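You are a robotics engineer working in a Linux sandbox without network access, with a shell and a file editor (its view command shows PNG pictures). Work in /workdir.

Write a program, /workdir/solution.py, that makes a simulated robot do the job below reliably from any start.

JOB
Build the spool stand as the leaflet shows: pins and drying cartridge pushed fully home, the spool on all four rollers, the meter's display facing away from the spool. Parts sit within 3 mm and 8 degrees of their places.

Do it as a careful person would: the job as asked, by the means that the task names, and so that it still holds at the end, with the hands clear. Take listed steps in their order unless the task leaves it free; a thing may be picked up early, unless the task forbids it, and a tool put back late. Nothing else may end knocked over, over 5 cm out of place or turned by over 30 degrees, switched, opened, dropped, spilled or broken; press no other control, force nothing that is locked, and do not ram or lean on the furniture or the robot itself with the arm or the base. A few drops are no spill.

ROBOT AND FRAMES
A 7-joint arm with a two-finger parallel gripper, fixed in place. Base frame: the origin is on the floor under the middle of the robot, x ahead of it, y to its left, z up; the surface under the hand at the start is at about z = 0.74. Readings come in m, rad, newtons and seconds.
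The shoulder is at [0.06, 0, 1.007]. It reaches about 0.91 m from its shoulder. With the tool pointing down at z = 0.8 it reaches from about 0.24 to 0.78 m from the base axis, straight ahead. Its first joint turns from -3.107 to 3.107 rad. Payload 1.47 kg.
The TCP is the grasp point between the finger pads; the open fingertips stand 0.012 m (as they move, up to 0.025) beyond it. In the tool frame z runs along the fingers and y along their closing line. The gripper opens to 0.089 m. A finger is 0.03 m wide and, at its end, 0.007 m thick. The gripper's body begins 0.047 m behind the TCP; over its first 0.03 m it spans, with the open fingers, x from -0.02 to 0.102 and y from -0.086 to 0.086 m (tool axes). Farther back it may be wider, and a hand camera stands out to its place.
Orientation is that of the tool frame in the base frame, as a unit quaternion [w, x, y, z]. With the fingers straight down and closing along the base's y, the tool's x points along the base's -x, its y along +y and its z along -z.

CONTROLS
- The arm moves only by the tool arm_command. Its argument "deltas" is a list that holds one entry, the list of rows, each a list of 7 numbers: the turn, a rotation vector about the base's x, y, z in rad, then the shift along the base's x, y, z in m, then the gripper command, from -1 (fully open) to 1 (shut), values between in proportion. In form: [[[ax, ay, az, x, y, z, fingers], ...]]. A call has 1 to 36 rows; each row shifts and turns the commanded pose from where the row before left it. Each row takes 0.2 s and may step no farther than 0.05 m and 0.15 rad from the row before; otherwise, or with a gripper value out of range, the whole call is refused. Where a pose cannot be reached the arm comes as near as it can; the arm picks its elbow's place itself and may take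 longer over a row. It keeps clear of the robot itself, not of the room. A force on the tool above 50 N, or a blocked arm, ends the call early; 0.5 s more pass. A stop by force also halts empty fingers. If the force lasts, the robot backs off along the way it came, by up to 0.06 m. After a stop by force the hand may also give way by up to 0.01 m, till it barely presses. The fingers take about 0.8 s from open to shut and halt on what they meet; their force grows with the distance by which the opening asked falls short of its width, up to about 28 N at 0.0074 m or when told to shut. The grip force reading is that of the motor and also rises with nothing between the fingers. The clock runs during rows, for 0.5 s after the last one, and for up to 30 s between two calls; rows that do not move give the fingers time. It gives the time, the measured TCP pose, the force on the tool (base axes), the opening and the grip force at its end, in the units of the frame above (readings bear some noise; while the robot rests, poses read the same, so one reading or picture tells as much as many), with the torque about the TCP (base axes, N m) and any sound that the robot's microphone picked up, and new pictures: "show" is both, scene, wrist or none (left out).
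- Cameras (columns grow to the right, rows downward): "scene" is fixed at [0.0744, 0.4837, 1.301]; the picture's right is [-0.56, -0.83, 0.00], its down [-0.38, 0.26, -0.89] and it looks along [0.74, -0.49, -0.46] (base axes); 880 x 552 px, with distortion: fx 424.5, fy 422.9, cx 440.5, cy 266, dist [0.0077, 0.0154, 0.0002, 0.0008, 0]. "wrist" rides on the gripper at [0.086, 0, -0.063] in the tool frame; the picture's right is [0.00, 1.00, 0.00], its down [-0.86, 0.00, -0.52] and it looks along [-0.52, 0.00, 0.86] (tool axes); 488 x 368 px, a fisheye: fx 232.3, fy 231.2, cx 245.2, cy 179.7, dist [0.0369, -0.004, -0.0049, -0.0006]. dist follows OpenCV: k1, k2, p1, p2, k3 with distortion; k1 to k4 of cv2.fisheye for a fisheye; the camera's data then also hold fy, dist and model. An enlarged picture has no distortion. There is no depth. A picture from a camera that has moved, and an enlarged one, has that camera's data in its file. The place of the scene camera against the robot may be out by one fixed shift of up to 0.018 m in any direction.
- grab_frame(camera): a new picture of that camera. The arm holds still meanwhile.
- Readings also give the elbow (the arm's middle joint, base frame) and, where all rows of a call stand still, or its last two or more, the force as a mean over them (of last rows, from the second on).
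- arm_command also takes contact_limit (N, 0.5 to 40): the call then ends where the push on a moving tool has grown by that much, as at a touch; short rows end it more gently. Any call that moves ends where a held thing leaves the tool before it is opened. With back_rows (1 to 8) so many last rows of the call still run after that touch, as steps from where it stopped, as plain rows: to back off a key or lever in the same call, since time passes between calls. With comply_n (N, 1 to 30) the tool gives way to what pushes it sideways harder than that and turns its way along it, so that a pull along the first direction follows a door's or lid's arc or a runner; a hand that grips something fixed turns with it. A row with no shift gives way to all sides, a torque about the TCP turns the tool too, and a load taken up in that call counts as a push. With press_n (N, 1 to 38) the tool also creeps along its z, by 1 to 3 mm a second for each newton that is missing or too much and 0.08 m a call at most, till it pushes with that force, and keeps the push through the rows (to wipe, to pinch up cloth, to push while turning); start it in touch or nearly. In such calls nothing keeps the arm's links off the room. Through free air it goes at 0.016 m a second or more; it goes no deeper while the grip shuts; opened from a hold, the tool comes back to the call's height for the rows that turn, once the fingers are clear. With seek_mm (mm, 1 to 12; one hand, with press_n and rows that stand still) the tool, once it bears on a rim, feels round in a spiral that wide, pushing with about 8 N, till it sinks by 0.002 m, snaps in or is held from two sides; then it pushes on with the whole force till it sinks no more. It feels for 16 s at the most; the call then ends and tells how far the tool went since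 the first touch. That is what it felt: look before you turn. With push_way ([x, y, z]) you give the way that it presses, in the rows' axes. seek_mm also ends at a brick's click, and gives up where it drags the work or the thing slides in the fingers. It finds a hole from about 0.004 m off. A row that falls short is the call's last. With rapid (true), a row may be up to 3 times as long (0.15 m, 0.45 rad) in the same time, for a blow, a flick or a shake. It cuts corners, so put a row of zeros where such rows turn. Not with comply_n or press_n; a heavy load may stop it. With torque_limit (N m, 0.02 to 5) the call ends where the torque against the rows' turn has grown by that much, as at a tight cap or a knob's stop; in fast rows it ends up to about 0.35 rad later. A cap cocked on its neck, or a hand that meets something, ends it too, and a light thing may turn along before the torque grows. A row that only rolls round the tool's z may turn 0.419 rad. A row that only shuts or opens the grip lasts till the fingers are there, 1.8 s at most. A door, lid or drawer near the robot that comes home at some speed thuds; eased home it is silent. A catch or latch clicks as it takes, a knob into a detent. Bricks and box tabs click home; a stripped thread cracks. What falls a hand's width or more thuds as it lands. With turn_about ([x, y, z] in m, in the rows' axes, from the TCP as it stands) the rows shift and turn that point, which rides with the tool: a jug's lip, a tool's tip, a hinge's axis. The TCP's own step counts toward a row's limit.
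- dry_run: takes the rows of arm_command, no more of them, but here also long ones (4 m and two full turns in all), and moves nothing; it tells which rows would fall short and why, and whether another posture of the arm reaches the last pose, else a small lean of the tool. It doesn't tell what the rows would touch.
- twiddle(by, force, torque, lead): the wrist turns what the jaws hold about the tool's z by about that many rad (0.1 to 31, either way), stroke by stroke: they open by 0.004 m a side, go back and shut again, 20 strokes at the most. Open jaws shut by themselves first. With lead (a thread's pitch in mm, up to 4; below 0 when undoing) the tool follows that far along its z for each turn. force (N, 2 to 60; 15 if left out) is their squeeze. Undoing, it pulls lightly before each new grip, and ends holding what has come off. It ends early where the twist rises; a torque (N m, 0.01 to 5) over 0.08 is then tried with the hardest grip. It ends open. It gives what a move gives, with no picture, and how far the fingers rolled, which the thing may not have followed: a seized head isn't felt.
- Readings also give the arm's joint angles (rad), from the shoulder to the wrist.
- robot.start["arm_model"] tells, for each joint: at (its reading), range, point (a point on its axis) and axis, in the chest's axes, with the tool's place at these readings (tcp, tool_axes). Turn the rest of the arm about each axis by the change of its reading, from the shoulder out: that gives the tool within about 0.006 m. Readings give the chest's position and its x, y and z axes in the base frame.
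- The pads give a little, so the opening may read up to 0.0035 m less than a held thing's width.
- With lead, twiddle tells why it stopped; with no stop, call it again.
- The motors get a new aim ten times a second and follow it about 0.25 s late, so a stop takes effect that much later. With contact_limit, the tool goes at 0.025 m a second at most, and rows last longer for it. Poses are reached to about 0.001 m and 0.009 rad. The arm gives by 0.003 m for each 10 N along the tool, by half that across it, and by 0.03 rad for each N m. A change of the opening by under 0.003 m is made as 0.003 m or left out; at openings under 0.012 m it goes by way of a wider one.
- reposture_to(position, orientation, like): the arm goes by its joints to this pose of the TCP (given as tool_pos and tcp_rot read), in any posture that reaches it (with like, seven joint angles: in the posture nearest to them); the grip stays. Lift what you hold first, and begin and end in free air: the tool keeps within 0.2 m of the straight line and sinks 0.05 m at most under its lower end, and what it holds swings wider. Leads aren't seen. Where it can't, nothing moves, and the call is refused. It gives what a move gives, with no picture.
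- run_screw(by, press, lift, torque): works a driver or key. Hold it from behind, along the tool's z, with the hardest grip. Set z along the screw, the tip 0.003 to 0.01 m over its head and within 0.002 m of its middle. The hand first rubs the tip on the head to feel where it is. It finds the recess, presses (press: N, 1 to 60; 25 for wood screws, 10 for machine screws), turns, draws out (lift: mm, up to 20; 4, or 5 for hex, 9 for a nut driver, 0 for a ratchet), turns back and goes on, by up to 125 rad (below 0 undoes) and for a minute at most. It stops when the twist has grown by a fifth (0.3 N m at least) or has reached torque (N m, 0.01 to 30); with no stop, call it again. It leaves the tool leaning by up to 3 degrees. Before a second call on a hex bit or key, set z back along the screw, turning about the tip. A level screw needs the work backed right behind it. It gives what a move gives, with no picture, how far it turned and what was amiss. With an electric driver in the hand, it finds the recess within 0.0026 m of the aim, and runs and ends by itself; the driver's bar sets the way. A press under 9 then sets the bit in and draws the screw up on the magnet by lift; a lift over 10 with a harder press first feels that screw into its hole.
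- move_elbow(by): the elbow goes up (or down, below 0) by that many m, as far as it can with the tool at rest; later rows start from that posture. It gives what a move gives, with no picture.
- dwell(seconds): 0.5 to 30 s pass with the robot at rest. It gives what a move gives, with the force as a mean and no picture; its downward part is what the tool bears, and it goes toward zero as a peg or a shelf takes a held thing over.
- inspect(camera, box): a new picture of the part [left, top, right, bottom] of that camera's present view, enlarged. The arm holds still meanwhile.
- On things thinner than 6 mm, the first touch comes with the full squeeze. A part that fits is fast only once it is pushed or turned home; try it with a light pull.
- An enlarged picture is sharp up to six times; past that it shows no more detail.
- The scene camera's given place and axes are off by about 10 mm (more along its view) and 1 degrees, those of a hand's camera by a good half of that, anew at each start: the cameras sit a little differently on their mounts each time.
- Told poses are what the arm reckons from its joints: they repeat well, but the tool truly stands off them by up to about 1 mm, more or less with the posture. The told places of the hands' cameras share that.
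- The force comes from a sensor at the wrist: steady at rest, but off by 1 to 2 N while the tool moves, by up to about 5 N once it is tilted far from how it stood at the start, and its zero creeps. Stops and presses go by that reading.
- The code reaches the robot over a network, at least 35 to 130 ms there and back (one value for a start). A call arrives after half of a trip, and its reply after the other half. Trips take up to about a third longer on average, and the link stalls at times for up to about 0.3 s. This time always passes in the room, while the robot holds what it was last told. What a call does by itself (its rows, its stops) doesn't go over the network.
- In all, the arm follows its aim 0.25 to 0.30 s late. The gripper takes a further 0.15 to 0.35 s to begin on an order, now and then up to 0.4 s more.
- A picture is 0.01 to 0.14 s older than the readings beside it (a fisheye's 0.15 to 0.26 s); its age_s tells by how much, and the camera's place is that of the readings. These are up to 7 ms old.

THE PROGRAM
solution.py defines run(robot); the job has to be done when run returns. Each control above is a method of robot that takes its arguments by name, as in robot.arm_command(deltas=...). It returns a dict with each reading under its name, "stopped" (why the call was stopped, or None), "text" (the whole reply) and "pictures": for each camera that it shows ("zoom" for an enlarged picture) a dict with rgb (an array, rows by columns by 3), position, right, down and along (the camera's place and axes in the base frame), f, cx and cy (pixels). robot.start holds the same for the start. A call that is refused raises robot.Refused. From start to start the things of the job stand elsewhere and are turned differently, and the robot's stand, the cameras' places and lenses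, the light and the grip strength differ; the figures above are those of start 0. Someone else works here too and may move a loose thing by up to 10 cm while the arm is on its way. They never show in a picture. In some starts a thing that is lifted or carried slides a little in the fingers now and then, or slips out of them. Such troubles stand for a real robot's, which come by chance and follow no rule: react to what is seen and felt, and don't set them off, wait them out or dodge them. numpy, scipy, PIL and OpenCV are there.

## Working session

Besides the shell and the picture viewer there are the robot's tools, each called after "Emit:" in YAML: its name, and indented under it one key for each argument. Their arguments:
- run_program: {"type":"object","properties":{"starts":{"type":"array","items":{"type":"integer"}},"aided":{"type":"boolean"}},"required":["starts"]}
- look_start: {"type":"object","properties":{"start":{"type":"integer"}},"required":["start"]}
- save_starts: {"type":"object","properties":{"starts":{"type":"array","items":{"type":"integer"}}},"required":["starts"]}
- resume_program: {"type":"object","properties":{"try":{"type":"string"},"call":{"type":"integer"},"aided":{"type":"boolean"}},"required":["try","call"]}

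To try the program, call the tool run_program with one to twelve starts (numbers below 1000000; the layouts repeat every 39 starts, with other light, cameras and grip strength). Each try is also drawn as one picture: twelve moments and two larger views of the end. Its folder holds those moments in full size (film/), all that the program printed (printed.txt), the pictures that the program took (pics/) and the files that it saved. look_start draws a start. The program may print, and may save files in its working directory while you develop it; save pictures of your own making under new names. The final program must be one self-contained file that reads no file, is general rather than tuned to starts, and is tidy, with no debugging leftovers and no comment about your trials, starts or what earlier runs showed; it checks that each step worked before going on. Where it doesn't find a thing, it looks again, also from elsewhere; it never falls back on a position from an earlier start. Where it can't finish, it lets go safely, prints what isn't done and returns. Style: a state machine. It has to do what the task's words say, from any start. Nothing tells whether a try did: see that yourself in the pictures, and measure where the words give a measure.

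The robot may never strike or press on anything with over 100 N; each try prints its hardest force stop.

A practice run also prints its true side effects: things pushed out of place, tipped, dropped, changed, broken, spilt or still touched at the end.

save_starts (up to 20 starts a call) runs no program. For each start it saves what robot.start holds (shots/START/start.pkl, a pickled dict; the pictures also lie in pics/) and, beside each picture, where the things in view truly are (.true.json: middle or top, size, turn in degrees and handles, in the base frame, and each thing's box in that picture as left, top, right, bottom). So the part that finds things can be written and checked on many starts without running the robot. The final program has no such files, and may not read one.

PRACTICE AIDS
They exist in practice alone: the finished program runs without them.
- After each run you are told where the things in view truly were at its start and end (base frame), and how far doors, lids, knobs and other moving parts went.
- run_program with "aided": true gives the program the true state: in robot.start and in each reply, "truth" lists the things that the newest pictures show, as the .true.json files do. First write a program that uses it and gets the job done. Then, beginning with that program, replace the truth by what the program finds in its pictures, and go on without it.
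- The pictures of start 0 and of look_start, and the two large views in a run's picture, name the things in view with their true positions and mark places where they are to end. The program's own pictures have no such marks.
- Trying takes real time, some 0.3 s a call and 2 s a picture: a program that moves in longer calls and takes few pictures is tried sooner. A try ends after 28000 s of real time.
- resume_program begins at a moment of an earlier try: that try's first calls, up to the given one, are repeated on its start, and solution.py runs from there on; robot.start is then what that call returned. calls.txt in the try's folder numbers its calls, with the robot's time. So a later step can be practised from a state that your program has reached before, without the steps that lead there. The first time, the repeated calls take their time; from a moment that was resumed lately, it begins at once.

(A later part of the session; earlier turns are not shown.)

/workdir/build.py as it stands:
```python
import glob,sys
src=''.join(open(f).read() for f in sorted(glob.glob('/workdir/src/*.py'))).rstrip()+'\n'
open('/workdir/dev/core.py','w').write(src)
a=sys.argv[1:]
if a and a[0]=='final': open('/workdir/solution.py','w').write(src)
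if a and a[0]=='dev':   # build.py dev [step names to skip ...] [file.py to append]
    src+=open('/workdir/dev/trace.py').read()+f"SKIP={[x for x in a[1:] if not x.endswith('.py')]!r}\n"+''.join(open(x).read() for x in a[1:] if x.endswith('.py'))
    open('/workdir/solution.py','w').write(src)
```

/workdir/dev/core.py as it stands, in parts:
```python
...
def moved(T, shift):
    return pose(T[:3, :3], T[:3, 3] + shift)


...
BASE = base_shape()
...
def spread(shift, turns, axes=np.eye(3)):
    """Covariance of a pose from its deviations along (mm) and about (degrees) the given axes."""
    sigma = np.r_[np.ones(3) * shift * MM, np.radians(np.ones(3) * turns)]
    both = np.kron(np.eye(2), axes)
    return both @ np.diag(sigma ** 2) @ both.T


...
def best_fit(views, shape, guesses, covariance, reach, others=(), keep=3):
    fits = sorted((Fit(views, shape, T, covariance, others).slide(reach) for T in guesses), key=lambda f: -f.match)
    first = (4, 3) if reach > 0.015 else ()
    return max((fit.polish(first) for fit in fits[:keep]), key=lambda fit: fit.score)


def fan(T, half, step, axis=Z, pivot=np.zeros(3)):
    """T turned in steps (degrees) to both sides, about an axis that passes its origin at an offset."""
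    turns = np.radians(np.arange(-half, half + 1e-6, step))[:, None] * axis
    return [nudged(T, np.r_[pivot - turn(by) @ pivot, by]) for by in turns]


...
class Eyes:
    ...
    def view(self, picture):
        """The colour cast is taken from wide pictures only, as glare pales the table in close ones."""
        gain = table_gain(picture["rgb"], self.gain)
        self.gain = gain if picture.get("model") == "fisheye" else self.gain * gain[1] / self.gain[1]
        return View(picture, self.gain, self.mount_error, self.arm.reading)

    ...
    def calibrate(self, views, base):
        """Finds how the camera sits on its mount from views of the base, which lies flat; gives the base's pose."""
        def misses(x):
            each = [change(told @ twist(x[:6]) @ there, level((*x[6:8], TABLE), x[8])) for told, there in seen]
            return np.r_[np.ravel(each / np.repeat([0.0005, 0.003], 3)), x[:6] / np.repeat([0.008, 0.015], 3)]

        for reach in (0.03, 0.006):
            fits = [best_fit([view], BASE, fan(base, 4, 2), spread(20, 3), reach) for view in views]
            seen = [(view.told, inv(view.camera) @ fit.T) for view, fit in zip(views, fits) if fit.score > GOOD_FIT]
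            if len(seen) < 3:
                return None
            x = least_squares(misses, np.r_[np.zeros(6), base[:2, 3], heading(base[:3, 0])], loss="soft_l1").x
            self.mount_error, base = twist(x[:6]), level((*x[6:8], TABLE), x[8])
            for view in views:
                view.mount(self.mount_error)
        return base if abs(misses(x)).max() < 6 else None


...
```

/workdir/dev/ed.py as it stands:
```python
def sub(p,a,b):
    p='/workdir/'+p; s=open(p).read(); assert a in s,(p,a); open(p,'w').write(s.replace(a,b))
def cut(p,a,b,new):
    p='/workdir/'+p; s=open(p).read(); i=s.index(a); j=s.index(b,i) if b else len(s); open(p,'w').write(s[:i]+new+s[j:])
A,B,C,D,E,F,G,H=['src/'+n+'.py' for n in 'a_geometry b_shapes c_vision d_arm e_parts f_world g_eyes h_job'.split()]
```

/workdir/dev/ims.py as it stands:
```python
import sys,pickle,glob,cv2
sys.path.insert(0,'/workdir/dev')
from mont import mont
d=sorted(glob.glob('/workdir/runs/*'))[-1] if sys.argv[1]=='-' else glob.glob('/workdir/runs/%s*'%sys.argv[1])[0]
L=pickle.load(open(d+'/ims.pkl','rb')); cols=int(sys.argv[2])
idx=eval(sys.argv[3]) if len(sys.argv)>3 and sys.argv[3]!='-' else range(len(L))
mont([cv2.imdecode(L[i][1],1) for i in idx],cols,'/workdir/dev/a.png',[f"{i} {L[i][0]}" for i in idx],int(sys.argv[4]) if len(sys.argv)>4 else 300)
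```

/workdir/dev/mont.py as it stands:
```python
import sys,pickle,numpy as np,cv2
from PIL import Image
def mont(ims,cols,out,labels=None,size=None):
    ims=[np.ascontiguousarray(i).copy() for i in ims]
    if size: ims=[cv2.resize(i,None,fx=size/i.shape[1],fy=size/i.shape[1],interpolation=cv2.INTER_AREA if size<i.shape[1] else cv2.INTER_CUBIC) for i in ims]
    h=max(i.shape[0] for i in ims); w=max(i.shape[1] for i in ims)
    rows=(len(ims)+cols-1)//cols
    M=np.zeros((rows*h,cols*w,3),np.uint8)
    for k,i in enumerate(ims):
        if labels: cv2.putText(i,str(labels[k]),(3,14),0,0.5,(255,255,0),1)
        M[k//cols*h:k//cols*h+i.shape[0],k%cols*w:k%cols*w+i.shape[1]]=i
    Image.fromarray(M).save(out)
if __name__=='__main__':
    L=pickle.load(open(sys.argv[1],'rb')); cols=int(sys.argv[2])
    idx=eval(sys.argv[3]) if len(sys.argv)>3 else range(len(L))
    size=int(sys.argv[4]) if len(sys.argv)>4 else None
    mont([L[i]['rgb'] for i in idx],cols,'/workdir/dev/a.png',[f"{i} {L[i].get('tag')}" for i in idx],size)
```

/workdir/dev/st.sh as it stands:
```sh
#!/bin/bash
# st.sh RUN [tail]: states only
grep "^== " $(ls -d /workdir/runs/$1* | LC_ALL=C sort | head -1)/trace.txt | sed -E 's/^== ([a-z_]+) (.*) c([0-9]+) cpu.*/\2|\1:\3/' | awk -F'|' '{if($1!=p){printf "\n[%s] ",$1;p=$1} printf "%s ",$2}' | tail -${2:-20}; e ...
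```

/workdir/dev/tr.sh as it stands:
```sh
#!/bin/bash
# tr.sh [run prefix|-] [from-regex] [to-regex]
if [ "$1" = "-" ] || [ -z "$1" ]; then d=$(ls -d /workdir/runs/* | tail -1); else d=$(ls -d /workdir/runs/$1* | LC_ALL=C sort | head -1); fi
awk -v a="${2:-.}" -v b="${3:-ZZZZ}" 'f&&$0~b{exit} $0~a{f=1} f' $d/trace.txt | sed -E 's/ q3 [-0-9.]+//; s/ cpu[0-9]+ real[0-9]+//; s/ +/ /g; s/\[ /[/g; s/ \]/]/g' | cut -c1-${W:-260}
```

Emit:
run_program:
  starts: [45,49,50,51]

```text
start 45: the program ran to its end; ended at 130 s after 57 calls; force stops 0; side effects: none; picture: runs/033_start45/film.png
truly, at the start (base frame, m): roller stand base middle [0.392, 0.346, 0.766], turned 98.0 degrees; orange roller middle [0.207, 0.416, 0.764], turned 74.0 degrees; yellow axle pin middle [0.14, 0.435, 0.764], turned 164.0 degrees; orange roller middle [0.222, 0.47, 0.764], turned 74.0 degrees; yellow axle pin middle [0.156, 0.489, 0.764], turned 164.0 degrees; orange roller middle [0.417, 0.126, 0.764], turned 43.0 degrees; yellow axle pin middle [0.464, 0.076, 0.764], turned 133.0 degrees; orange roller middle [0.458, 0.165, 0.764], turned 43.0 degrees; yellow axle pin middle [0.505, 0.115, 0.764], turned 133.0 degrees; small red spool middle [0.307, 0.59, 0.828], turned -24.0 degrees; white drying cartridge middle [0.597, 0.288, 0.776], turned 117.0 degrees; green filament guide middle [0.697, 0.067, 0.782], turned -32.0 degrees; damp meter middle [0.627, 0.158, 0.756], turned 21.0 degrees; roller holder middle [0.465, 0.116, 0.751], turned -47.0 degrees; guide holder middle [0.681, 0.041, 0.746], turned -32.0 degrees; cartridge rest middle [0.595, 0.292, 0.748], turned -63.0 degrees
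truly, at the end (base frame, m): roller stand base middle [0.392, 0.346, 0.766], turned 98.0 degrees; orange roller middle [0.207, 0.416, 0.764], turned 74.0 degrees; yellow axle pin middle [0.14, 0.435, 0.764], turned 164.0 degrees; orange roller middle [0.222, 0.47, 0.764], turned 74.0 degrees; yellow axle pin middle [0.156, 0.489, 0.764], turned 164.0 degrees; orange roller middle [0.417, 0.126, 0.764], turned 43.0 degrees; orange roller middle [0.458, 0.165, 0.764], turned 43.0 degrees; yellow axle pin middle [0.505, 0.115, 0.764], turned 133.0 degrees; small red spool middle [0.307, 0.59, 0.828], turned -24.0 degrees; white drying cartridge middle [0.597, 0.288, 0.776], turned 117.0 degrees; green filament guide middle [0.697, 0.067, 0.782], turned -32.0 degrees; damp meter middle [0.627, 0.158, 0.756], turned 21.0 degrees; roller holder middle [0.176, 0.454, 0.751], turned -16.0 degrees; spool chock middle [0.307, 0.59, 0.756], turned -21.0 degrees; cartridge rest middle [0.595, 0.292, 0.748], turned -63.0 degrees; roller holder middle [0.465, 0.116, 0.751], turned -47.0 degrees
base yaw 98
Not done: roller 1, roller 2, roller 3, roller 4, pin 1, pin 2, pin 3, pin 4, guide, meter, spool, cartridge.

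start 49: the program ran to its end; ended at 1647 s after 738 calls; force stops 0; side effects: none; picture: runs/033_start49/film.png
truly, at the start (base frame, m): roller stand base middle [0.424, 0.453, 0.766], turned -72.0 degrees; orange roller middle [0.204, 0.458, 0.764], turned 41.0 degrees; yellow axle pin middle [0.159, 0.51, 0.764], turned 130.0 degrees; orange roller middle [0.246, 0.494, 0.764], turned 41.0 degrees; yellow axle pin middle [0.202, 0.547, 0.764], turned 130.0 degrees; orange roller middle [0.406, 0.186, 0.764], turned 63.0 degrees; yellow axle pin middle [0.468, 0.154, 0.764], turned 153.0 degrees; orange roller middle [0.432, 0.236, 0.764], turned 63.0 degrees; yellow axle pin middle [0.493, 0.204, 0.764], turned 153.0 degrees; small red spool middle [0.326, 0.637, 0.828], turned -41.0 degrees; white drying cartridge middle [0.595, 0.348, 0.776], turned 171.0 degrees; green filament guide middle [0.719, 0.15, 0.782], turned -74.0 degrees; damp meter middle [0.639, 0.215, 0.756], turned 93.0 degrees; roller holder middle [0.199, 0.507, 0.751], turned -50.0 degrees
truly, at the end (base frame, m): roller stand base middle [0.427, 0.459, 0.766], turned -73.0 degrees; orange roller middle [0.483, 0.498, 0.783], turned 17.0 degrees; yellow axle pin middle [0.497, 0.452, 0.784], turned -163.0 degrees; orange roller middle [0.406, 0.474, 0.783], turned -163.0 degrees; yellow axle pin middle [0.405, 0.48, 0.784], turned 17.0 degrees; yellow axle pin middle [0.481, 0.504, 0.784], turned 17.0 degrees; small red spool middle [0.45, 0.468, 0.855], turned -163.0 degrees; white drying cartridge middle [0.454, 0.457, 0.854], turned -163.0 degrees; green filament guide middle [0.345, 0.464, 0.789], turned 107.0 degrees; damp meter middle [0.362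, 0.409, 0.768], turned -73.0 degrees; spool chock middle [0.326, 0.637, 0.756], turned -39.0 degrees; roller holder middle [0.199, 0.506, 0.751], turned -49.0 degrees; leaflet middle [0.706, 0.574, 0.873], turned -54.0 degrees; cartridge rest middle [0.59, 0.348, 0.748], turned -9.0 degrees; roller holder middle [0.455, 0.193, 0.751], turned -27.0 degrees
Fitted: roller 1, 0.2 mm and 0.1 degrees off.
Fitted: roller 2, 0.4 mm and 0.1 degrees off.
Fitted: roller 3, 0.3 mm and 0.2 degrees off.
let go: roller 4 22 29 [0.468 0.432 0.828]
The roller slipped out of the fingers.
Fitted: roller 4, 0.3 mm and 0.5 degrees off.
Fitted: pin 1, 0.0 mm and 0.2 degrees off.
Fitted: pin 2, 0.0 mm and 0.1 degrees off.
let go: pin 3 16 28 [0.379 0.472 0.834]
The pin slipped out of the fingers.
Fitted: pin 3, 0.0 mm and 0.2 degrees off.
Fitted: pin 4, 0.0 mm and 0.1 degrees off.
let go: guide 20 35 [0.445 0.288 0.829]
The guide slipped out of the fingers.
The guide slipped out of the fingers.
Fitted: guide, 0.6 mm and 0.3 degrees off.
let go: meter 18 25 [0.398 0.362 0.796]
The meter slipped out of the fingers.
Fitted: meter, 0.3 mm and 0.4 degrees off.
Fitted: spool, 1.1 mm and 0.4 degrees off.
let go: cartridge 8 16 [0.527 0.362 0.899]
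The cartridge slipped out of the fingers.
Fitted: cartridge, 0.2 mm and 0.0 degrees off.
base yaw -72
The spool stand is built.

start 50: the program ran to its end; ended at 1215 s after 554 calls; force stops 0; side effects: none; picture: runs/033_start50/film.png
truly, at the start (base frame, m): roller stand base middle [0.352, 0.361, 0.766], turned 1.0 degrees; orange roller middle [0.145, 0.462, 0.764], turned 19.0 degrees; yellow axle pin middle [0.123, 0.528, 0.764], turned 108.0 degrees; orange roller middle [0.198, 0.48, 0.764], turned 19.0 degrees; yellow axle pin middle [0.176, 0.546, 0.764], turned 108.0 degrees; orange roller middle [0.46, 0.201, 0.764], turned 42.0 degrees; yellow axle pin middle [0.507, 0.15, 0.764], turned 132.0 degrees; orange roller middle [0.502, 0.239, 0.764], turned 42.0 degrees; yellow axle pin middle [0.548, 0.188, 0.764], turned 132.0 degrees; small red spool middle [0.422, 0.575, 0.828], turned -52.0 degrees; white drying cartridge middle [0.597, 0.321, 0.776], turned 159.0 degrees; green filament guide middle [0.74, 0.183, 0.782], turned -53.0 degrees; damp meter middle [0.61, 0.12, 0.756], turned -59.0 degrees; roller holder middle [0.508, 0.19, 0.751], turned -48.0 degrees; cartridge rest middle [0.593, 0.322, 0.748], turned -21.0 degrees; spool chock middle [0.422, 0.575, 0.756], turned -49.0 degrees
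truly, at the end (base frame, m): roller stand base middle [0.346, 0.36, 0.766], turned 2.0 degrees; orange roller middle [0.323, 0.424, 0.783], turned -88.0 degrees; yellow axle pin middle [0.316, 0.424, 0.784], turned 93.0 degrees; orange roller middle [0.364, 0.426, 0.783], turned 92.0 degrees; yellow axle pin middle [0.371, 0.426, 0.784], turned -88.0 degrees; orange roller middle [0.326, 0.344, 0.783], turned -78.0 degrees; yellow axle pin middle [0.319, 0.344, 0.784], turned 92.0 degrees; yellow axle pin middle [0.373, 0.346, 0.784], turned 92.0 degrees; small red spool middle [0.343, 0.385, 0.855], turned 97.0 degrees; white drying cartridge middle [0.355, 0.385, 0.854], turned -86.0 degrees; green filament guide middle [0.319, 0.282, 0.789], turned 2.0 degrees; damp meter middle [0.377, 0.284, 0.768], turned 2.0 degrees; roller holder middle [0.159, 0.509, 0.751], turned -72.0 degrees; spool chock middle [0.422, 0.575, 0.756], turned -49.0 degrees; roller holder middle [0.508, 0.191, 0.751], turned -48.0 degrees; cartridge rest middle [0.593, 0.322, 0.748], turned -20.0 degrees
let go: roller 1 6 26 [0.217 0.45  0.784]
The roller slipped out of the fingers.
Fitted: roller 1, 0.4 mm and 0.1 degrees off.
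Fitted: roller 2, 0.3 mm and 0.4 degrees off.
Fitted: roller 3, 0.3 mm and 0.1 degrees off.
Fitted: roller 4, 0.1 mm and 0.7 degrees off.
Fitted: pin 1, 0.1 mm and 0.2 degrees off.
Fitted: pin 2, 0.1 mm and 0.2 degrees off.
let go: pin 3 10 16 [0.262 0.468 0.783]
The pin slipped out of the fingers.
Fitted: pin 3, 0.0 mm and 0.2 degrees off.
Fitted: pin 4, 0.1 mm and 0.4 degrees off.
let go: guide 23 28 [0.352 0.287 0.852]
The guide slipped out of the fingers.
Fitted: guide, 0.5 mm and 0.3 degrees off.
let go: meter 2 23 [0.603 0.168 0.796]
The meter slipped out of the fingers.
Fitted: meter, 0.3 mm and 0.5 degrees off.
Fitted: spool, 0.8 mm and 0.2 degrees off.
let go: cartridge 6 19 [0.535 0.35  0.824]
The cartridge slipped out of the fingers.
Fitted: cartridge, 0.5 mm and 0.4 degrees off.
base yaw 2
The spool stand is built.

start 51: the program ran to its end; ended at 2017 s after 883 calls; force stops 0; side effects: none; picture: runs/033_start51/film.png
truly, at the start (base frame, m): roller stand base middle [0.431, -0.011, 0.766], turned 122.0 degrees; orange roller middle [0.331, 0.225, 0.764], turned -28.0 degrees; yellow axle pin middle [0.364, 0.285, 0.764], turned 61.0 degrees; orange roller middle [0.38, 0.198, 0.764], turned -28.0 degrees; yellow axle pin middle [0.414, 0.258, 0.764], turned 61.0 degrees; orange roller middle [0.416, -0.191, 0.764], turned 0.0 degrees; yellow axle pin middle [0.417, -0.26, 0.764], turned 90.0 degrees; orange roller middle [0.472, -0.191, 0.764], turned 0.0 degrees; yellow axle pin middle [0.473, -0.26, 0.764], turned 90.0 degrees; small red spool middle [0.557, 0.191, 0.828], turned -114.0 degrees; white drying cartridge middle [0.602, -0.104, 0.776], turned 74.0 degrees; green filament guide middle [0.477, -0.355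, 0.782], turned -76.0 degrees; damp meter middle [0.548, -0.311, 0.756], turned 132.0 degrees; spool chock middle [0.557, 0.191, 0.756], turned -111.0 degrees; roller holder middle [0.375, 0.246, 0.751], turned -119.0 degrees; cartridge rest middle [0.603, -0.1, 0.748], turned -106.0 degrees
truly, at the end (base frame, m): 
Fitted: roller 1, 0.5 mm and 0.1 degrees off.
Fitted: roller 2, 0.6 mm and 0.1 degrees off.
let go: roller 3 4 19 [ 0.459 -0.171  0.793]
The roller slipped out of the fingers.
Fitted: roller 3, 0.4 mm and 0.1 degrees off.
SKIPPED roller 4
Fitted: pin 1, 0.0 mm and 0.1 degrees off.
Fitted: pin 2, 0.1 mm and 0.2 degrees off.
Fitted: pin 3, 0.1 mm and 0.3 degrees off.
let go: pin 4 9 26 [ 0.361 -0.161  0.781]
The pin slipped out of the fingers.
Fitted: pin 4, 0.3 mm and 1.0 degrees off.
let go: guide 6 24 [ 0.512 -0.244  0.834]
The guide slipped out of the fingers.
Fitted: guide, 0.8 mm and 0.3 degrees off.
let go: meter 24 39 [0.68  0.013 0.792]
The meter slipped out of the fingers.
Fitted: meter, 0.3 mm and 0.4 degrees off.
SKIPPED spool
base yaw 122
Not done: cartridge.
```

```bash
cd /workdir; for r in 45 51; do echo "--- $r"; dev/st.sh 033_start$r | cut -c1-900; done; W=200 dev/tr.sh 033_start45 | tail -30
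```

```text
--- 45

[None] locate:0 calibrate:5 locate:14 calibrate:19 locate:28 calibrate:33 locate:42 calibrate:47 give_up:56 park:56 report:57 
--- 51

[None] locate:0 calibrate:4 survey:13 choose:53 
[roller 1] draw_base:53 choose:53 reach:53 grasp:57 lift:59 carry:61 align:62 lower_in:66 release:69 check:71 choose:72 
[roller 2] reach:72 grasp:76 lift:78 carry:80 align:81 lower_in:85 release:88 check:90 choose:91 
[roller 3] reach:91 grasp:95 lift:97 carry:99 lost:101 survey:103 survey:120 survey:139 choose:160 draw_base:160 choose:160 reach:160 grasp:164 lift:166 carry:168 align:169 lower_in:173 release:176 check:178 choose:179 
[roller 4] survey:179 survey:192 survey:211 choose:232 draw_base:232 choose:232 survey:232 choose:245 draw_base:245 choose:245 survey:245 choose:260 draw_base:260 choose:260 survey:260 choose:279 draw_base:279 choose:279 survey:279 choose:292 draw_base:292 choose:292 survey:292 choose:307 draw_base:307 choose:307 survey:307 choose:330 draw_base:330 choose:330 survey:330 give_up:330 choose:330 
[pin 1] reach:330 grasp:334 lift:336 carry:338 align:339 slide_in:343 release:352 check:354 press_home:355 check:362 choose:363 
[pin 2] reach:363 grasp:367 lift:369 carry:371 align:372 slide_in:376 release:383 check:385 press_home:386 check:395 choose:396 
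[pin 3] reach:396 grasp:400 lift:402 carry:404 align:406 slide_in:410 release:419 check:421 press_home:422 check:429 choose:430 
[pin 4] reach:430 grasp:434 lift:436 carry:438 lost:440 survey:442 choose:457 draw_base:457 choose:457 reach:457 grasp:461 lift:463 carry:465 align:467 slide_in:471 release:480 check:482 press_home:483 check:490 choose:491 
[guide] reach:491 grasp:494 lift:496 carry:498 lost:500 survey:502 choose:515 draw_base:515 choose:515 reach:515 grasp:519 lift:521 carry:523 set_down:523 survey:527 choose:547 draw_base:547 choose:547 reach:547 grasp:551 lift:553 carry:555 align:557 lower_in:561 release:566 check:568 choose:569 
[meter] reach:569 grasp:573 lift:575 carry:577 lost:579 survey:581 choose:594 draw_base:594 choose:594 reach:594 grasp:598 lift:600 carry:602 set_down:602 survey:606 choose:623 draw_base:623 choose:623 reach:623 grasp:628 lift:630 carry:632 set_down:632 survey:639 choose:660 draw_base:660 choose:660 reach:660 grasp:664 lift:666 carry:668 align:669 lower_in:673 release:676 check:678 choose:681 
[spool] reach:681 grasp:685 lift:687 carry:689 align:691 lower_in:695 release:698 check:700 survey:705 survey:720 survey:735 choose:756 draw_base:756 choose:756 reach:756 grasp:760 lift:762 carry:764 align:766 lower_in:770 release:773 check:775 survey:780 choose:793 draw_base:793 choose:793 survey:793 choose:810 draw_base:810 choose:810 survey:810 choose:831 draw_base:831 choose:831 survey:831 choose:846 draw_base:846 choose:846 survey:846 choose:861 draw_base:861 choose:861 survey:861 choose:882 draw_base:882 choose:882 survey:882 give_up:882 park:882 report:883 
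 #10 find_base base [391.3 348.5 738.3] [-0. 0. 97.5] d [2.5 2. -1.7 -0.3 -0.1 25.5] m1.18 s0.69 c0.92 seen1.00 = 1.15
== calibrate None c33
 c34 t78 22 [411.3 282.7 1097.9] e [-0.2 0.1 0.2] 3 F [-0.1, 0.0, 0.0] w88.7/0 q7 1.9 
 c35 t85 5 [411.1 282.6 952.6] e [-0.4 0. -0.5] 6 F [-0.2, 0.0, -0.1] w88.7/0 q7 1.9 
 c37 t88 12 [459.9 351.2 952.9] e [-0.3 0.7 -0.2] 7 F [0.0, 0.0, -0.1] w88.7/0 q7 0.8 
 c39 t91 13 [400.5 417.5 953.2] e [-0.6 0.7 0.1] 6 F [-0.1, 0.1, 0.1] w88.7/0 q7 -0.4 
 c41 t94 12 [327.8 377.3 952.8] e [-0.4 1. -0.3] 2 F [-0.3, 0.2, 0.0] w88.7/0 q7 -1.8 
 #11 calibrate base [392.5 352.9 734.6] [-0.5 0.5 96.9] d [1.2 4.4 -5.4 -7.3 -10.1 25.4] m0.60 s0.58 c0.72 seen1.00 = 0.93
 #12 calibrate base [386.6 349. 731.6] [1.3 0.2 97.5] d [-4.7 0.5 -8.4 -6.6 22.3 35.1] m0.50 s0.64 c0.77 seen1.00 = 1.02
 #13 calibrate base [390.2 342.4 734.3] [0.5 -0.6 96.7] d [-1.1 -6.2 -5.7 9.1 9.2 22.2] m0.49 s0.51 c0.56 seen1.00 = 0.79
 #14 calibrate base [397.2 343.5 739.8] [-1.3 1.2 97.7] d [6. -5. -0.2 -17.4 -25.1 4.8] m0.73 s0.46 c0.50 seen1.00 = 0.71
== locate None c42
 c43 t98 4 [328.1 376.8 1049.9] e [-0.1 0.5 -0.1] 4 F [-0.3, 0.1, 0.2] w88.7/0 q7 -1.8 
 c45 t102 3 [338.9 279.9 1101.6] e [-0.1 -0.4 0.5] 3 F [-0.6, 0.8, 1.6] w88.7/0 q7 0.2 
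 c46 t103 2 [338.7 280. 1097.5] e [-0.3 -0.3 -0.2] 3 F [-0.6, 0.8, 2.0] w88.7/0 q7 0.2 
 #15 find_base base [391. 348.6 738.1] [-0. 0. 97.5] d [2.2 1.9 -1.9 -0.3 -0.1 26.2] m1.17 s0.72 c0.91 seen1.00 = 1.17
== calibrate None c47
 c48 t110 22 [411.8 282.9 1097.7] e [0.5 0.1 0.] 3 F [-0.2, -0.1, 0.0] w88.7/0 q7 1.9 
 c49 t117 5 [411.2 282.6 952.8] e [-0.1 -0.2 -0.3] 3 F [-0.3, 0.0, 0.2] w88.7/0 q7 1.9 
 c51 t120 12 [460.2 350.3 953.1] e [0.3 -0.3 0.] 3 F [-0.2, -0.2, -0.1] w88.7/0 q7 0.8 
 c53 t123 13 [400.1 416.7 953.7] e [-0.7 -0.2 0.6] 3 F [-0.1, 0.1, 0.0] w88.7/0 q7 -0.4 
 c55 t126 12 [327.8 375.6 953.1] e [-0. -0.7 0.] 3 F [-0.1, 0.2, -0.1] w88.7/0 q7 -1.8 
 #16 calibrate base [392. 353.9 733.2] [-0.3 0.3 97.1] d [1.1 5.3 -6.8 -5.2 -5.4 28.] m0.60 s0.65 c0.86 seen1.00 = 1.08
 #17 calibrate base [384.4 348.8 732.] [-0.2 0.3 97.5] d [-6.6 0.2 -8. -5.4 -4.5 -34.7] m0.49 s0.81 c0.99 seen1.00 = 1.31
 #18 calibrate base [388.2 342.2 733.9] [0.6 -1.1 98.] d [-2.7 -6.5 -6.1 17.6 13.5 -26.6] m0.56 s0.50 c0.56 seen1.00 = 0.78
 #19 calibrate base [392.5 345.2 738.7] [1.3 -0.9 96.3] d [1.5 -3.5 -1.3 14. 24.6 14.2] m0.51 s0.43 c0.45 seen1.00 = 0.66
== give_up None c56
== park None c56
 c57 t130 3 [327.5 376.2 999.9] e [-0.3 -0.1 -0.1] 4 F [0.1, 0.0, -0.3] w88.7/0 q7 -1.8 
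== report None c57
```

```bash
cd /workdir; python3 dev/ims.py 033_start45 3 "[11,12,13,14,17,19]" 480; cat src/c_vision.py; grep -E "calibrate base|find_base" runs/032_start45/trace.txt | head -10 | cut -c1-170
```

```text
# ---------------------------------------------------------------- pictures

MOUNT = pose(turn(Y * -0.54324) @ turn(Z * math.pi / 2), (0.08613, 0, -0.06374))
TABLE_COLOUR = np.array([115, 140, 112], np.float32)
HUES = {BLUE: (207, 22, 0.30), ORANGE: (18, 10, 0.48), YELLOW: (44, 12, 0.42),
        GREEN: (118, 20, 0.38), RED: (-2, 10, 0.36)}


def ramp(x, middle, width):
    return np.clip((x - middle) / width + 0.5, 0, 1)


def table_gain(rgb, otherwise):
    """Channel gains that bring the table top to its usual colour, whatever the light."""
    smooth = cv2.GaussianBlur(rgb.astype(np.float32), (0, 0), 1)
    r, g, b = smooth.transpose(2, 0, 1)
    table = (g > 1.05 * r) & (g > 1.04 * b) & (g > 50) & (g < 1.6 * r)
    return TABLE_COLOUR / np.median(smooth[table], axis=0) if table.mean() > 0.06 else otherwise


def sample(image, pixels):
    pixels = pixels.astype(np.float32)
    return cv2.remap(image, pixels[..., 0], pixels[..., 1], cv2.INTER_LINEAR, borderMode=cv2.BORDER_REPLICATE)


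class Lens:
    def __init__(self, picture):
        self.focal = np.array([picture["f"], picture.get("fy", picture["f"])])
        self.centre = np.array([picture["cx"], picture["cy"]])
        self.size = np.array(picture["rgb"].shape[1::-1])
        self.fisheye = picture.get("model") == "fisheye"
        self.dist = np.asarray(picture.get("dist", np.zeros(5)), float)

    def project(self, points):
        xy = points[..., :2] / np.maximum(points[..., 2:], 1e-3)
        r = np.maximum(norm(xy, axis=-1, keepdims=True), 1e-9)
        k = self.dist
        if self.fisheye:
            a = np.arctan(r)
            xy = xy / r * a * (1 + k[0] * a ** 2 + k[1] * a ** 4 + k[2] * a ** 6 + k[3] * a ** 8)
        else:
            xy = xy * (1 + k[0] * r ** 2 + k[1] * r ** 4)
        return xy * self.focal + self.centre

    def ray(self, pixel):
        want = (np.asarray(pixel, float) - self.centre) / self.focal
        xy = want.copy()
        for _ in range(25):
            xy += want - (self.project(np.r_[xy, 1]) - self.centre) / self.focal
        return unit(np.r_[xy, 1])

    def shows(self, pixels, border=5):
        inside = ((pixels > border) & (pixels < self.size - border)).all(-1)
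        if self.fisheye:
            inside &= norm((pixels - self.centre) / self.focal, axis=-1) < 1.05
        return inside


class View:
    """A picture, where its camera stood, and the things that may hide a part in it."""

    def __init__(self, picture, gain, mount_error=np.eye(4), reading=None):
        axes = Rotation.from_matrix(np.c_[picture["right"], picture["down"], picture["along"]]).as_matrix()
        self.told, self.hand = pose(axes, picture["position"]), []
        if reading:
            self.tool = pose(axes @ MOUNT[:3, :3].T, reading["tool_pos"])
            self.told = self.tool @ MOUNT
            self.hand = [(hand_shapes(round(reading["opening"] / MM)).seen, self.tool)]
        self.mount(mount_error)
        self.lens = Lens(picture)
        self.rgb = (picture["rgb"] * gain).astype(np.float32)
        self.soft = cv2.GaussianBlur(np.sqrt(self.rgb) * 16, (0, 0), 0.7)
        self.maps = {}

    def mount(self, error):
        self.camera = self.told @ error
        self.eye = self.camera[:3, 3]

    def project(self, points):
        return self.lens.project((points - self.eye) @ self.camera[:3, :3])

    def on_level(self, pixel, z):
        ray = self.camera[:3, :3] @ self.lens.ray(pixel)
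        return self.eye + ray * (z - self.eye[2]) / min(ray[2], -1e-3)

    def shows(self, points, others=()):
        """Which points lie in the picture, hidden neither by the hand nor by other shapes."""
        shown = self.lens.shows(self.project(points)) & ((points - self.eye) @ self.camera[:3, 2] > 0)
        for shape, T in [*self.hand, *others]:
            shown &= ~shape.crosses(apply(inv(T), points), apply(inv(T), self.eye), grow=2 * MM)
        return shown

    def scale(self, point):
        """Pixels to the metre at a point."""
        across = self.camera[:3, :2].T * MM
        return norm(self.project(point + across) - self.project(point), axis=1).mean() / MM

    def tone(self, tone):
        """For each pixel, from 0 to 1, how well it has that colour."""
        if "hsv" not in self.maps:
            smooth = cv2.GaussianBlur(self.rgb, (0, 0), 0.7) / 255
            self.maps["hsv"] = cv2.cvtColor(smooth, cv2.COLOR_RGB2HSV).transpose(2, 0, 1)
        if tone not in self.maps:
            hue, saturation, value = self.maps["hsv"]
            if tone in (BLACK, DARK):
                share = ramp(-value, -0.28 if tone == BLACK else -0.36, 0.1) * ramp(-saturation * value, -0.06, 0.03)
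            elif tone == WHITE:
                warm = ramp(-abs(hue - 45), -30, 16) * ramp(value, 0.56, 0.12)
                shaded = np.maximum(ramp(-saturation, -0.11, 0.05),
                                    ramp(-saturation, -0.22, 0.05) * ramp(-abs(hue - 55), -32, 10))
                share = np.maximum(warm, 0.45 * shaded * ramp(value, 0.2, 0.1))
            elif tone == PALE:
                around = cv2.medianBlur(np.clip(value * 255, 140, 255).astype(np.uint8), 51) / 255
                share = ramp(value / around, 1.17, 0.1) * ramp(-saturation, -0.17, 0.05)
            elif tone == MAT:
                share = ramp(-abs(hue - 120), -26, 10) * ramp(-abs(saturation - 0.22), -0.14, 0.04)
            else:
                middle, spread, least = HUES[tone]
                off = abs((hue - middle + 180) % 360 - 180)
                share = ramp(-off, -spread, 6) * ramp(saturation, least, 0.16) * ramp(saturation * value, 0.055, 0.03)
            self.maps[tone] = share.astype(np.float32)
        return self.maps[tone]

    def reduced(self, tone, cell):
        """A colour map, or with tone None the edges' doubled directions, in cells of that many pixels."""
        if (tone, cell) not in self.maps:
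            full = self.soft if tone is None else self.tone(tone)
            small = cv2.resize(full, None, fx=1 / cell, fy=1 / cell, interpolation=cv2.INTER_AREA)
            if tone is None:
                gx, gy = (cv2.Sobel(small, cv2.CV_32F, *d) / 8 for d in ((1, 0), (0, 1)))
                energy = (gx * gx + gy * gy).sum(2)
                small = np.dstack([(gx * gx - gy * gy).sum(2), 2 * (gx * gy).sum(2)]) / (energy + 60)[..., None]
            self.maps[tone, cell] = small
        return self.maps[tone, cell]


# ---------------------------------------------------------------- fitting shapes to pictures

class Outline:
    """The edges of a shape that a view shows, as pixels with outward normals."""

    def __init__(self, view, shape, T, others=(), most=700):
        eye = apply(inv(T), view.eye)
        ray = eye - shape.points
        front0, front1 = (ray * shape.side0).sum(1) > 0, (ray * shape.side1).sum(1) > 0
        rim = front0 != front1
        i = np.flatnonzero(rim | (shape.sharp & front0 & front1))
        self.thinned = max(1.0, len(i) / (2 * most))
        i = i[np.arange(0, len(i), self.thinned).astype(int)]
        i = i[~shape.crosses(shape.points[i], eye)]
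        whole = max(shape.length[i].sum(), 1e-9)
        i = i[view.lens.shows(view.project(apply(T, shape.points[i])))]
        for other, place in list(others) + view.hand:
            to_other = inv(place) @ T
            grow = -1e-4 if other is shape else 3e-4
            i = i[~other.crosses(apply(to_other, shape.points[i]), apply(to_other, eye), 0.01, grow)]
        self.seen = shape.length[i].sum() / whole
        self.points, self.rim, self.tone = shape.points[i], rim[i], shape.tone[i]
        self.pixels = view.project(apply(T, self.points))
        along = view.project(apply(T, self.points + 1e-4 * shape.along[i])) - self.pixels
        stretch = np.maximum(norm(along, axis=1), 1e-9)
        self.weight = stretch / 1e-4 * shape.length[i] * self.thinned
        out = np.cross(shape.along[i], ray[i])
        out *= (np.sign((out * (shape.side0 + shape.side1)[i]).sum(1)) / np.maximum(norm(out, axis=1), 1e-12))[:, None]
        normal = along[:, ::-1] * [1, -1] / stretch[:, None]
        outward = view.project(apply(T, self.points + 1e-4 * out)) - self.pixels
        self.normals = normal * np.where((normal * outward).sum(1) < 0, -1, 1)[:, None]
        self.outer = self.rim & (self.tone != PLAIN)
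        for tone in set(self.tone[self.outer]):
            j = np.flatnonzero(self.outer & (self.tone == tone))
            self.outer[j] = ~shape.crosses(self.points[j] + 8e-4 * out[j], eye, -2.0, tone=tone)

    def __len__(self):
        return len(self.points)


def best_shift(view, outline, reach):
    """The shift in pixels that lays an outline best on the picture's edges and colours, and its score."""
    cell = 1 if reach <= 14 else 2 ** math.ceil(math.log2(reach / 14))
    steps = np.arange(-math.ceil(reach / cell), math.ceil(reach / cell) + 1)
    shifts = np.stack(np.meshgrid(steps, steps), -1).reshape(1, -1, 2)
    every = slice(None, None, 1 + len(outline) // 300)
    at = ((outline.pixels[every] + 0.5) / cell - 0.5)[:, None] + shifts
    normals, outer, tones = outline.normals[every], outline.outer[every], outline.tone[every]
    weight = outline.weight[every] * np.where(outline.rim[every], 1, 0.5)
    doubled = np.c_[normals[:, 0] ** 2 - normals[:, 1] ** 2, 2 * normals[:, 0] * normals[:, 1]]
    score = weight @ (sample(view.reduced(None, cell), at) * doubled[:, None]).sum(2) / weight.sum()
    for tone in set(tones[outer]):
        j = outer & (tones == tone)
        colour, aside = view.reduced(tone, cell), 1.5 * normals[j][:, None]
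        score += weight[j] @ (sample(colour, at[j] - aside) - sample(colour, at[j] + aside)) / weight[outer].sum()
    k = np.argmax(score - 0.05 * (norm(shifts[0], axis=1) * cell / reach) ** 2)
    return shifts[0, k] * cell, score[k]


def edge_offsets(view, outline, reach):
    """Along each normal, the way to the likeliest edge, and that edge's strength."""
    steps = np.arange(-reach - 1, reach + 1.01, 0.5)
    across = outline.normals[:, None] * steps[None, :, None]
    along = outline.normals[:, ::-1] * [1, -1]
    profile = sum(sample(view.soft, (outline.pixels + d * along)[:, None] + across) for d in (-1.5, 0, 1.5)) / 3
    slope = norm(profile[:, 2:] - profile[:, :-2], axis=2)
    before, middle, after, steps = slope[:, :-2], slope[:, 1:-1], slope[:, 2:], steps[2:-2]
    peak = (middle >= before) & (middle > after) & (middle > 1.5)
    liking = np.where(peak, np.sqrt(middle) * np.exp(-(steps / reach) ** 2), 0)
    rows, k = np.arange(len(outline)), liking.argmax(1)
    fine = 0.25 * ((before - after) / np.minimum(before - 2 * middle + after, -1e-6))[rows, k]
    found = liking[rows, k] > 0
    return np.where(found, steps[k] + fine, reach), np.where(found, middle[rows, k], 0)


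def pixel_rates(view, points, T):
    """How the points' pixels move with each of the six nudges of T."""
    here = view.project(apply(T, points))
    return np.stack([view.project(apply(nudged(T, 1e-5 * e), points)) - here for e in np.eye(6)], -1) / 1e-5


def spread(shift, turns, axes=np.eye(3)):
    """Covariance of a pose from its deviations along (mm) and about (degrees) the given axes."""
    sigma = np.r_[np.ones(3) * shift * MM, np.radians(np.ones(3) * turns)]
    both = np.kron(np.eye(2), axes)
    return both @ np.diag(sigma ** 2) @ both.T


class Fit:
    """A shape laid onto its edges in some views, starting from a pose known as well as the covariance says."""

    def __init__(self, views, shape, T, covariance, others=()):
        self.views, self.shape, self.others = views, shape, others
        self.T, self.guess, self.prior = T, T, inv(covariance)
        self.match = self.sharp = self.colour = self.score = self.seen = 0.0

    def outlines(self, most=700):
        both = [(view, Outline(view, self.shape, self.T, self.others, most)) for view in self.views]
        return [(view, outline) for view, outline in both if len(outline) > 8]

    def step(self, matrix, vector):
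        self.T = nudged(self.T, np.linalg.solve(matrix + self.prior, vector + self.prior @ change(self.T, self.guess)))

    def slide(self, reach):
        """Shifts the shape, without turning it, to the best place within reach."""
        while reach:
            matrix, vector, matches = np.zeros((6, 6)), np.zeros(6), []
            for view, outline in self.outlines(300):
                middle = outline.points.mean(0)
                shift, match = best_shift(view, outline, max(3.0, reach * view.scale(apply(self.T, middle))))
                rates = pixel_rates(view, middle, self.T) * [1, 1, 1, 0, 0, 0]
                matrix += rates.T @ rates
                vector += rates.T @ shift
                matches.append(match * min(1.0, 2 * outline.seen))
            self.match = np.mean(matches) if matches else 0.0
            self.step(matrix, vector)
            reach = reach / 4 if reach > 8 * MM else 0
        return self

    def polish(self, first=()):
        """Draws the shape's edges onto those of the pictures, looking less far (mm) each round."""
        for reach in (*first, 2.0, 1.4, 1.0, 0.7, 0.5, 0.4, 0.4):
            matrix, vector = np.zeros((6, 6)), np.zeros(6)
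            for view, outline in self.outlines():
                reach_px = max(1.5, round(2 * reach * MM * view.scale(apply(self.T, self.shape.middle))) / 2)
                offset, strength = edge_offsets(view, outline, reach_px)
                rates = (pixel_rates(view, outline.points, self.T) * outline.normals[:, :, None]).sum(1)
                weight = outline.weight * np.minimum(strength / 8, 1) * np.where(outline.rim, 0.02, 0.01)
                left = offset
                for width in (1.0, 0.6, 0.4):
                    robust = weight / (1 + (left / (width * reach_px)) ** 2) ** 2
                    part, pull = rates.T @ (rates * robust[:, None]), rates.T @ (robust * offset)
                    trial = np.linalg.solve(part + self.prior, pull + self.prior @ change(self.T, self.guess))
                    left = offset - rates @ trial
                matrix += part
                vector += pull
            self.step(matrix, vector)
        return self.judge()

    def judge(self):
        """Shares of the rim that lie on an edge (sharp) and have the right colour inside (colour)."""
        sharp, colour, rim, outer, self.seen = 0.0, 0.0, 1e-9, 1e-9, 0.0
        for view, outline in self.outlines():
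            scale = view.scale(apply(self.T, self.shape.middle))
            close = max(0.9, 0.3 * MM * scale)
            offset, strength = edge_offsets(view, outline, round(4 * close) / 2)
            weight = outline.weight * np.where(outline.rim, 1, 0.3)
            sharp += weight @ ((abs(offset) < close) * np.minimum(strength / 5, 1))
            rim += weight.sum()
            for tone in set(outline.tone[outline.outer]):
                j = outline.outer & (outline.tone == tone)
                inside = outline.pixels[j] - outline.normals[j] * max(1.5, 0.7 * MM * scale)
                colour += outline.weight[j] @ sample(view.tone(tone), inside[:, None])[:, 0]
                outer += outline.weight[j].sum()
            self.seen = max(self.seen, outline.seen)
        self.sharp, self.colour = sharp / rim, colour / outer
        self.score = self.sharp + 0.5 * self.colour
        return self


def best_fit(views, shape, guesses, covariance, reach, others=(), keep=3):
    fits = sorted((Fit(views, shape, T, covariance, others).slide(reach) for T in guesses), key=lambda f: -f.match)
    first = (4, 3) if reach > 0.015 else ()
    return max((fit.polish(first) for fit in fits[:keep]), key=lambda fit: fit.score)


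def fan(T, half, step, axis=Z, pivot=np.zeros(3)):
    """T turned in steps (degrees) to both sides, about an axis that passes its origin at an offset."""
    turns = np.radians(np.arange(-half, half + 1e-6, step))[:, None] * axis
    return [nudged(T, np.r_[pivot - turn(by) @ pivot, by]) for by in turns]


   #0 find_base base [390.9 348.7 738.2] [-0.   0.  97.6] d [ 2.2  2.  -1.8 -0.3 -0.1 28. ] m1.17 s0.69 c0.90 seen1.00 = 1.14
   #1 calibrate base [393.1 353.1 734.9] [ 0.6  0.7 98.2] d [  2.2   4.4  -5.1 -13.6   8.6 -24.5] m0.60 s0.57 c0.68 seen1.00 = 0.91
   #2 calibrate base [387.  349.  732.6] [ 1.1  0.3 97.6] d [ -3.8   0.3  -7.4  -7.8  17.5 -34.7] m0.47 s0.62 c0.75 seen1.00 = 1.00
   #3 calibrate base [389.1 340.2 732. ] [-0.2 -0.1 97.5] d [-1.8 -8.5 -8.   2.9 -3.9 32.9] m0.51 s0.78 c0.94 seen1.00 = 1.25
   #4 calibrate base [394.7 344.7 735.6] [ 0.3 -0.4 97.2] d [ 3.8 -4.  -4.4  6.3  6.2 28. ] m0.55 s0.51 c0.52 seen1.00 = 0.77
   #5 calibrate base [390.7 348.5 739.1] [-0.1 -0.  97.7] d [-2.   2.2 -0.9  0.4 -1.7 -0.3] m1.44 s0.82 c1.00 seen1.00 = 1.32
   #6 calibrate base [390.5 346.2 738.9] [-0.  -0.2 97.5] d [-2.1 -0.1 -1.1  3.2  0.2 31.6] m0.65 s0.82 c1.00 seen1.00 = 1.31
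   #7 calibrate base [392.5 345.9 739.2] [ 0.2 -0.1 97.6] d [-0.2 -0.4 -0.8  1.3  3.9 31.8] m0.88 s0.78 c0.96 seen1.00 = 1.26
   #8 calibrate base [393.2 348.2 739.2] [ 0.   0.  97.8] d [ 0.6  1.9 -0.8 -0.9  0.6  0.6] m1.53 s0.79 c0.99 seen1.00 = 1.28
   #9 find_base base [391.7 348.6 740.4] [ 0.  -0.  97.6] d [ 1.5  1.   0.4  0.1  0.1 28.5] m1.40 s0.83 c0.99 seen1.00 = 1.32
```

View /workdir/dev/a.png

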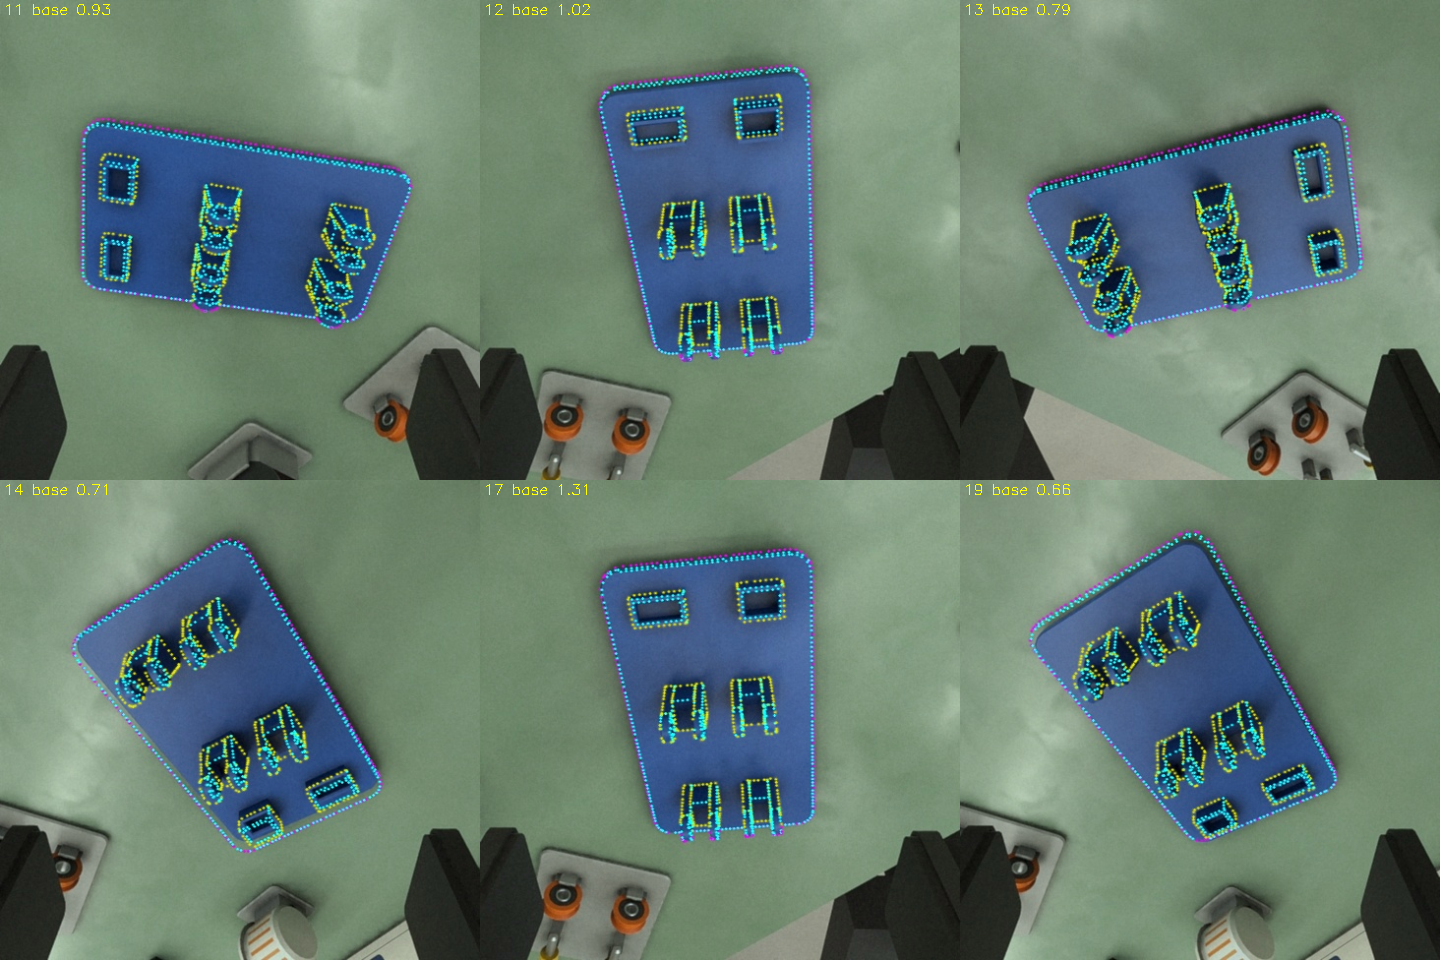

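```bash
cd /workdir; cat dev/rv.py; cat > dev/e1.py <<'E'
from ed import *
sub(G,'''        for reach in (0.03, 0.006):
            fits = [best_fit([view], BASE, fan(base, 4, 2), spread(20, 3), reach) for view in views]
''','''        for reach, depths in ((0.03, np.arange(-6, 7) * 0.004), (0.006, [0])):
            guesses = [[moved(T, view.camera[:3, 2] * depth) for T in fan(base, 2, 1) for depth in depths] for view in views]
            fits = [best_fit([view], BASE, poses, spread(20, 3), reach, keep=4) for view, poses in zip(views, guesses)]
''')
E
cp dev/core.py /tmp/core_old.py; PYTHONPATH=dev python3 dev/e1.py; python3 build.py; ls runs | tail -30 | tr '\n' ' '
```

```text
import sys,pickle,glob
sys.path.insert(0,'/workdir/dev')
from core import *
from mont import mont
np.set_printoptions(suppress=True,precision=2,linewidth=170)
def show(T): return f"{np.round(T[:3,3]*1e3,1)} {np.round(Rotation.from_matrix(T[:3,:3]).as_euler('xyz',True),1)}"
def P(x,y,z,rx=0,ry=0,rz=0): return pose(Rotation.from_euler('xyz',[rx,ry,rz],True).as_matrix(),np.array([x,y,z])*MM)
class Run:
    def __init__(s,r):
        s.d=sorted(glob.glob('/workdir/runs/*'))[-1] if r=='-' else sorted(glob.glob('/workdir/runs/%s*'%r))[0]
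        s.L=pickle.load(open(s.d+'/views.pkl','rb'))
    def at(s,i):
        c,n,p,g,m,r=s.L[i]; p=dict(p); p['rgb']=cv2.imdecode(p['rgb'],1); return View(p,g,m,r)
    def idx(s,k): return max(i for i,e in enumerate(s.L) if e[1]<=k)
    def view(s,k): return s.at(s.idx(k))
def draw(v,shape,T,others=(),k=3,crop=True):
    im=cv2.resize(np.clip(v.rgb,0,255).astype(np.uint8),None,fx=k,fy=k,interpolation=cv2.INTER_CUBIC); o=Outline(v,shape,T,others)
    u=(o.pixels+.5)*k-.5
    for p,b in zip(u,o.outer): cv2.circle(im,tuple(np.round(p*16).astype(int).tolist()),16,(255,0,255) if b else (0,255,255),-1,cv2.LINE_AA,4)
    if crop:
        c=(u.min(0)+u.max(0))/2; h=int((u.max(0)-u.min(0)).max()*.6); im=cv2.getRectSubPix(im,(2*h,2*h),tuple(c.tolist()))
    return im
def snap(run,c,name=None):
    S,st=pickle.load(open(Run(run).d+'/snaps.pkl','rb')); s=[v for k,v in S.items() if k[0]==c and name in(None,k[1])][0]
    K={k.name:k for k in KINDS}; w=World(Chain(st))
    for k in('base','leaflet','table','bare_spots','seated'): setattr(w,k,s[k])
    w.loose=[Thing(K[n],*r) for n,*r in s['loose']]; w.empty_holders=[(K[n].holder,T) for n,T in s['empty']]
    return w,s
def surveys(run):
    """groups of consecutive fisheye frames taken by a survey"""
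    R=Run(run); G={}
    for i,e in enumerate(R.L):
        if e[2].get('model')=='fisheye': G.setdefault(e[1],[]).append(i)
    return R,[g for g in G.values() if len(g)>1]
028_start22 028_start33 028_start36 028_start37 029_start0 029_start19 029_start21 029_start33 029_start36 029_start37 030_start13 030_start19 030_start28 030_start3 030_start33 030_start8 031_start13 031_start22 031_start28 031_start3 031_start33 031_start8 032_start45 032_start49 032_start50 032_start51 033_start45 033_start49 033_start50 033_start51 
```

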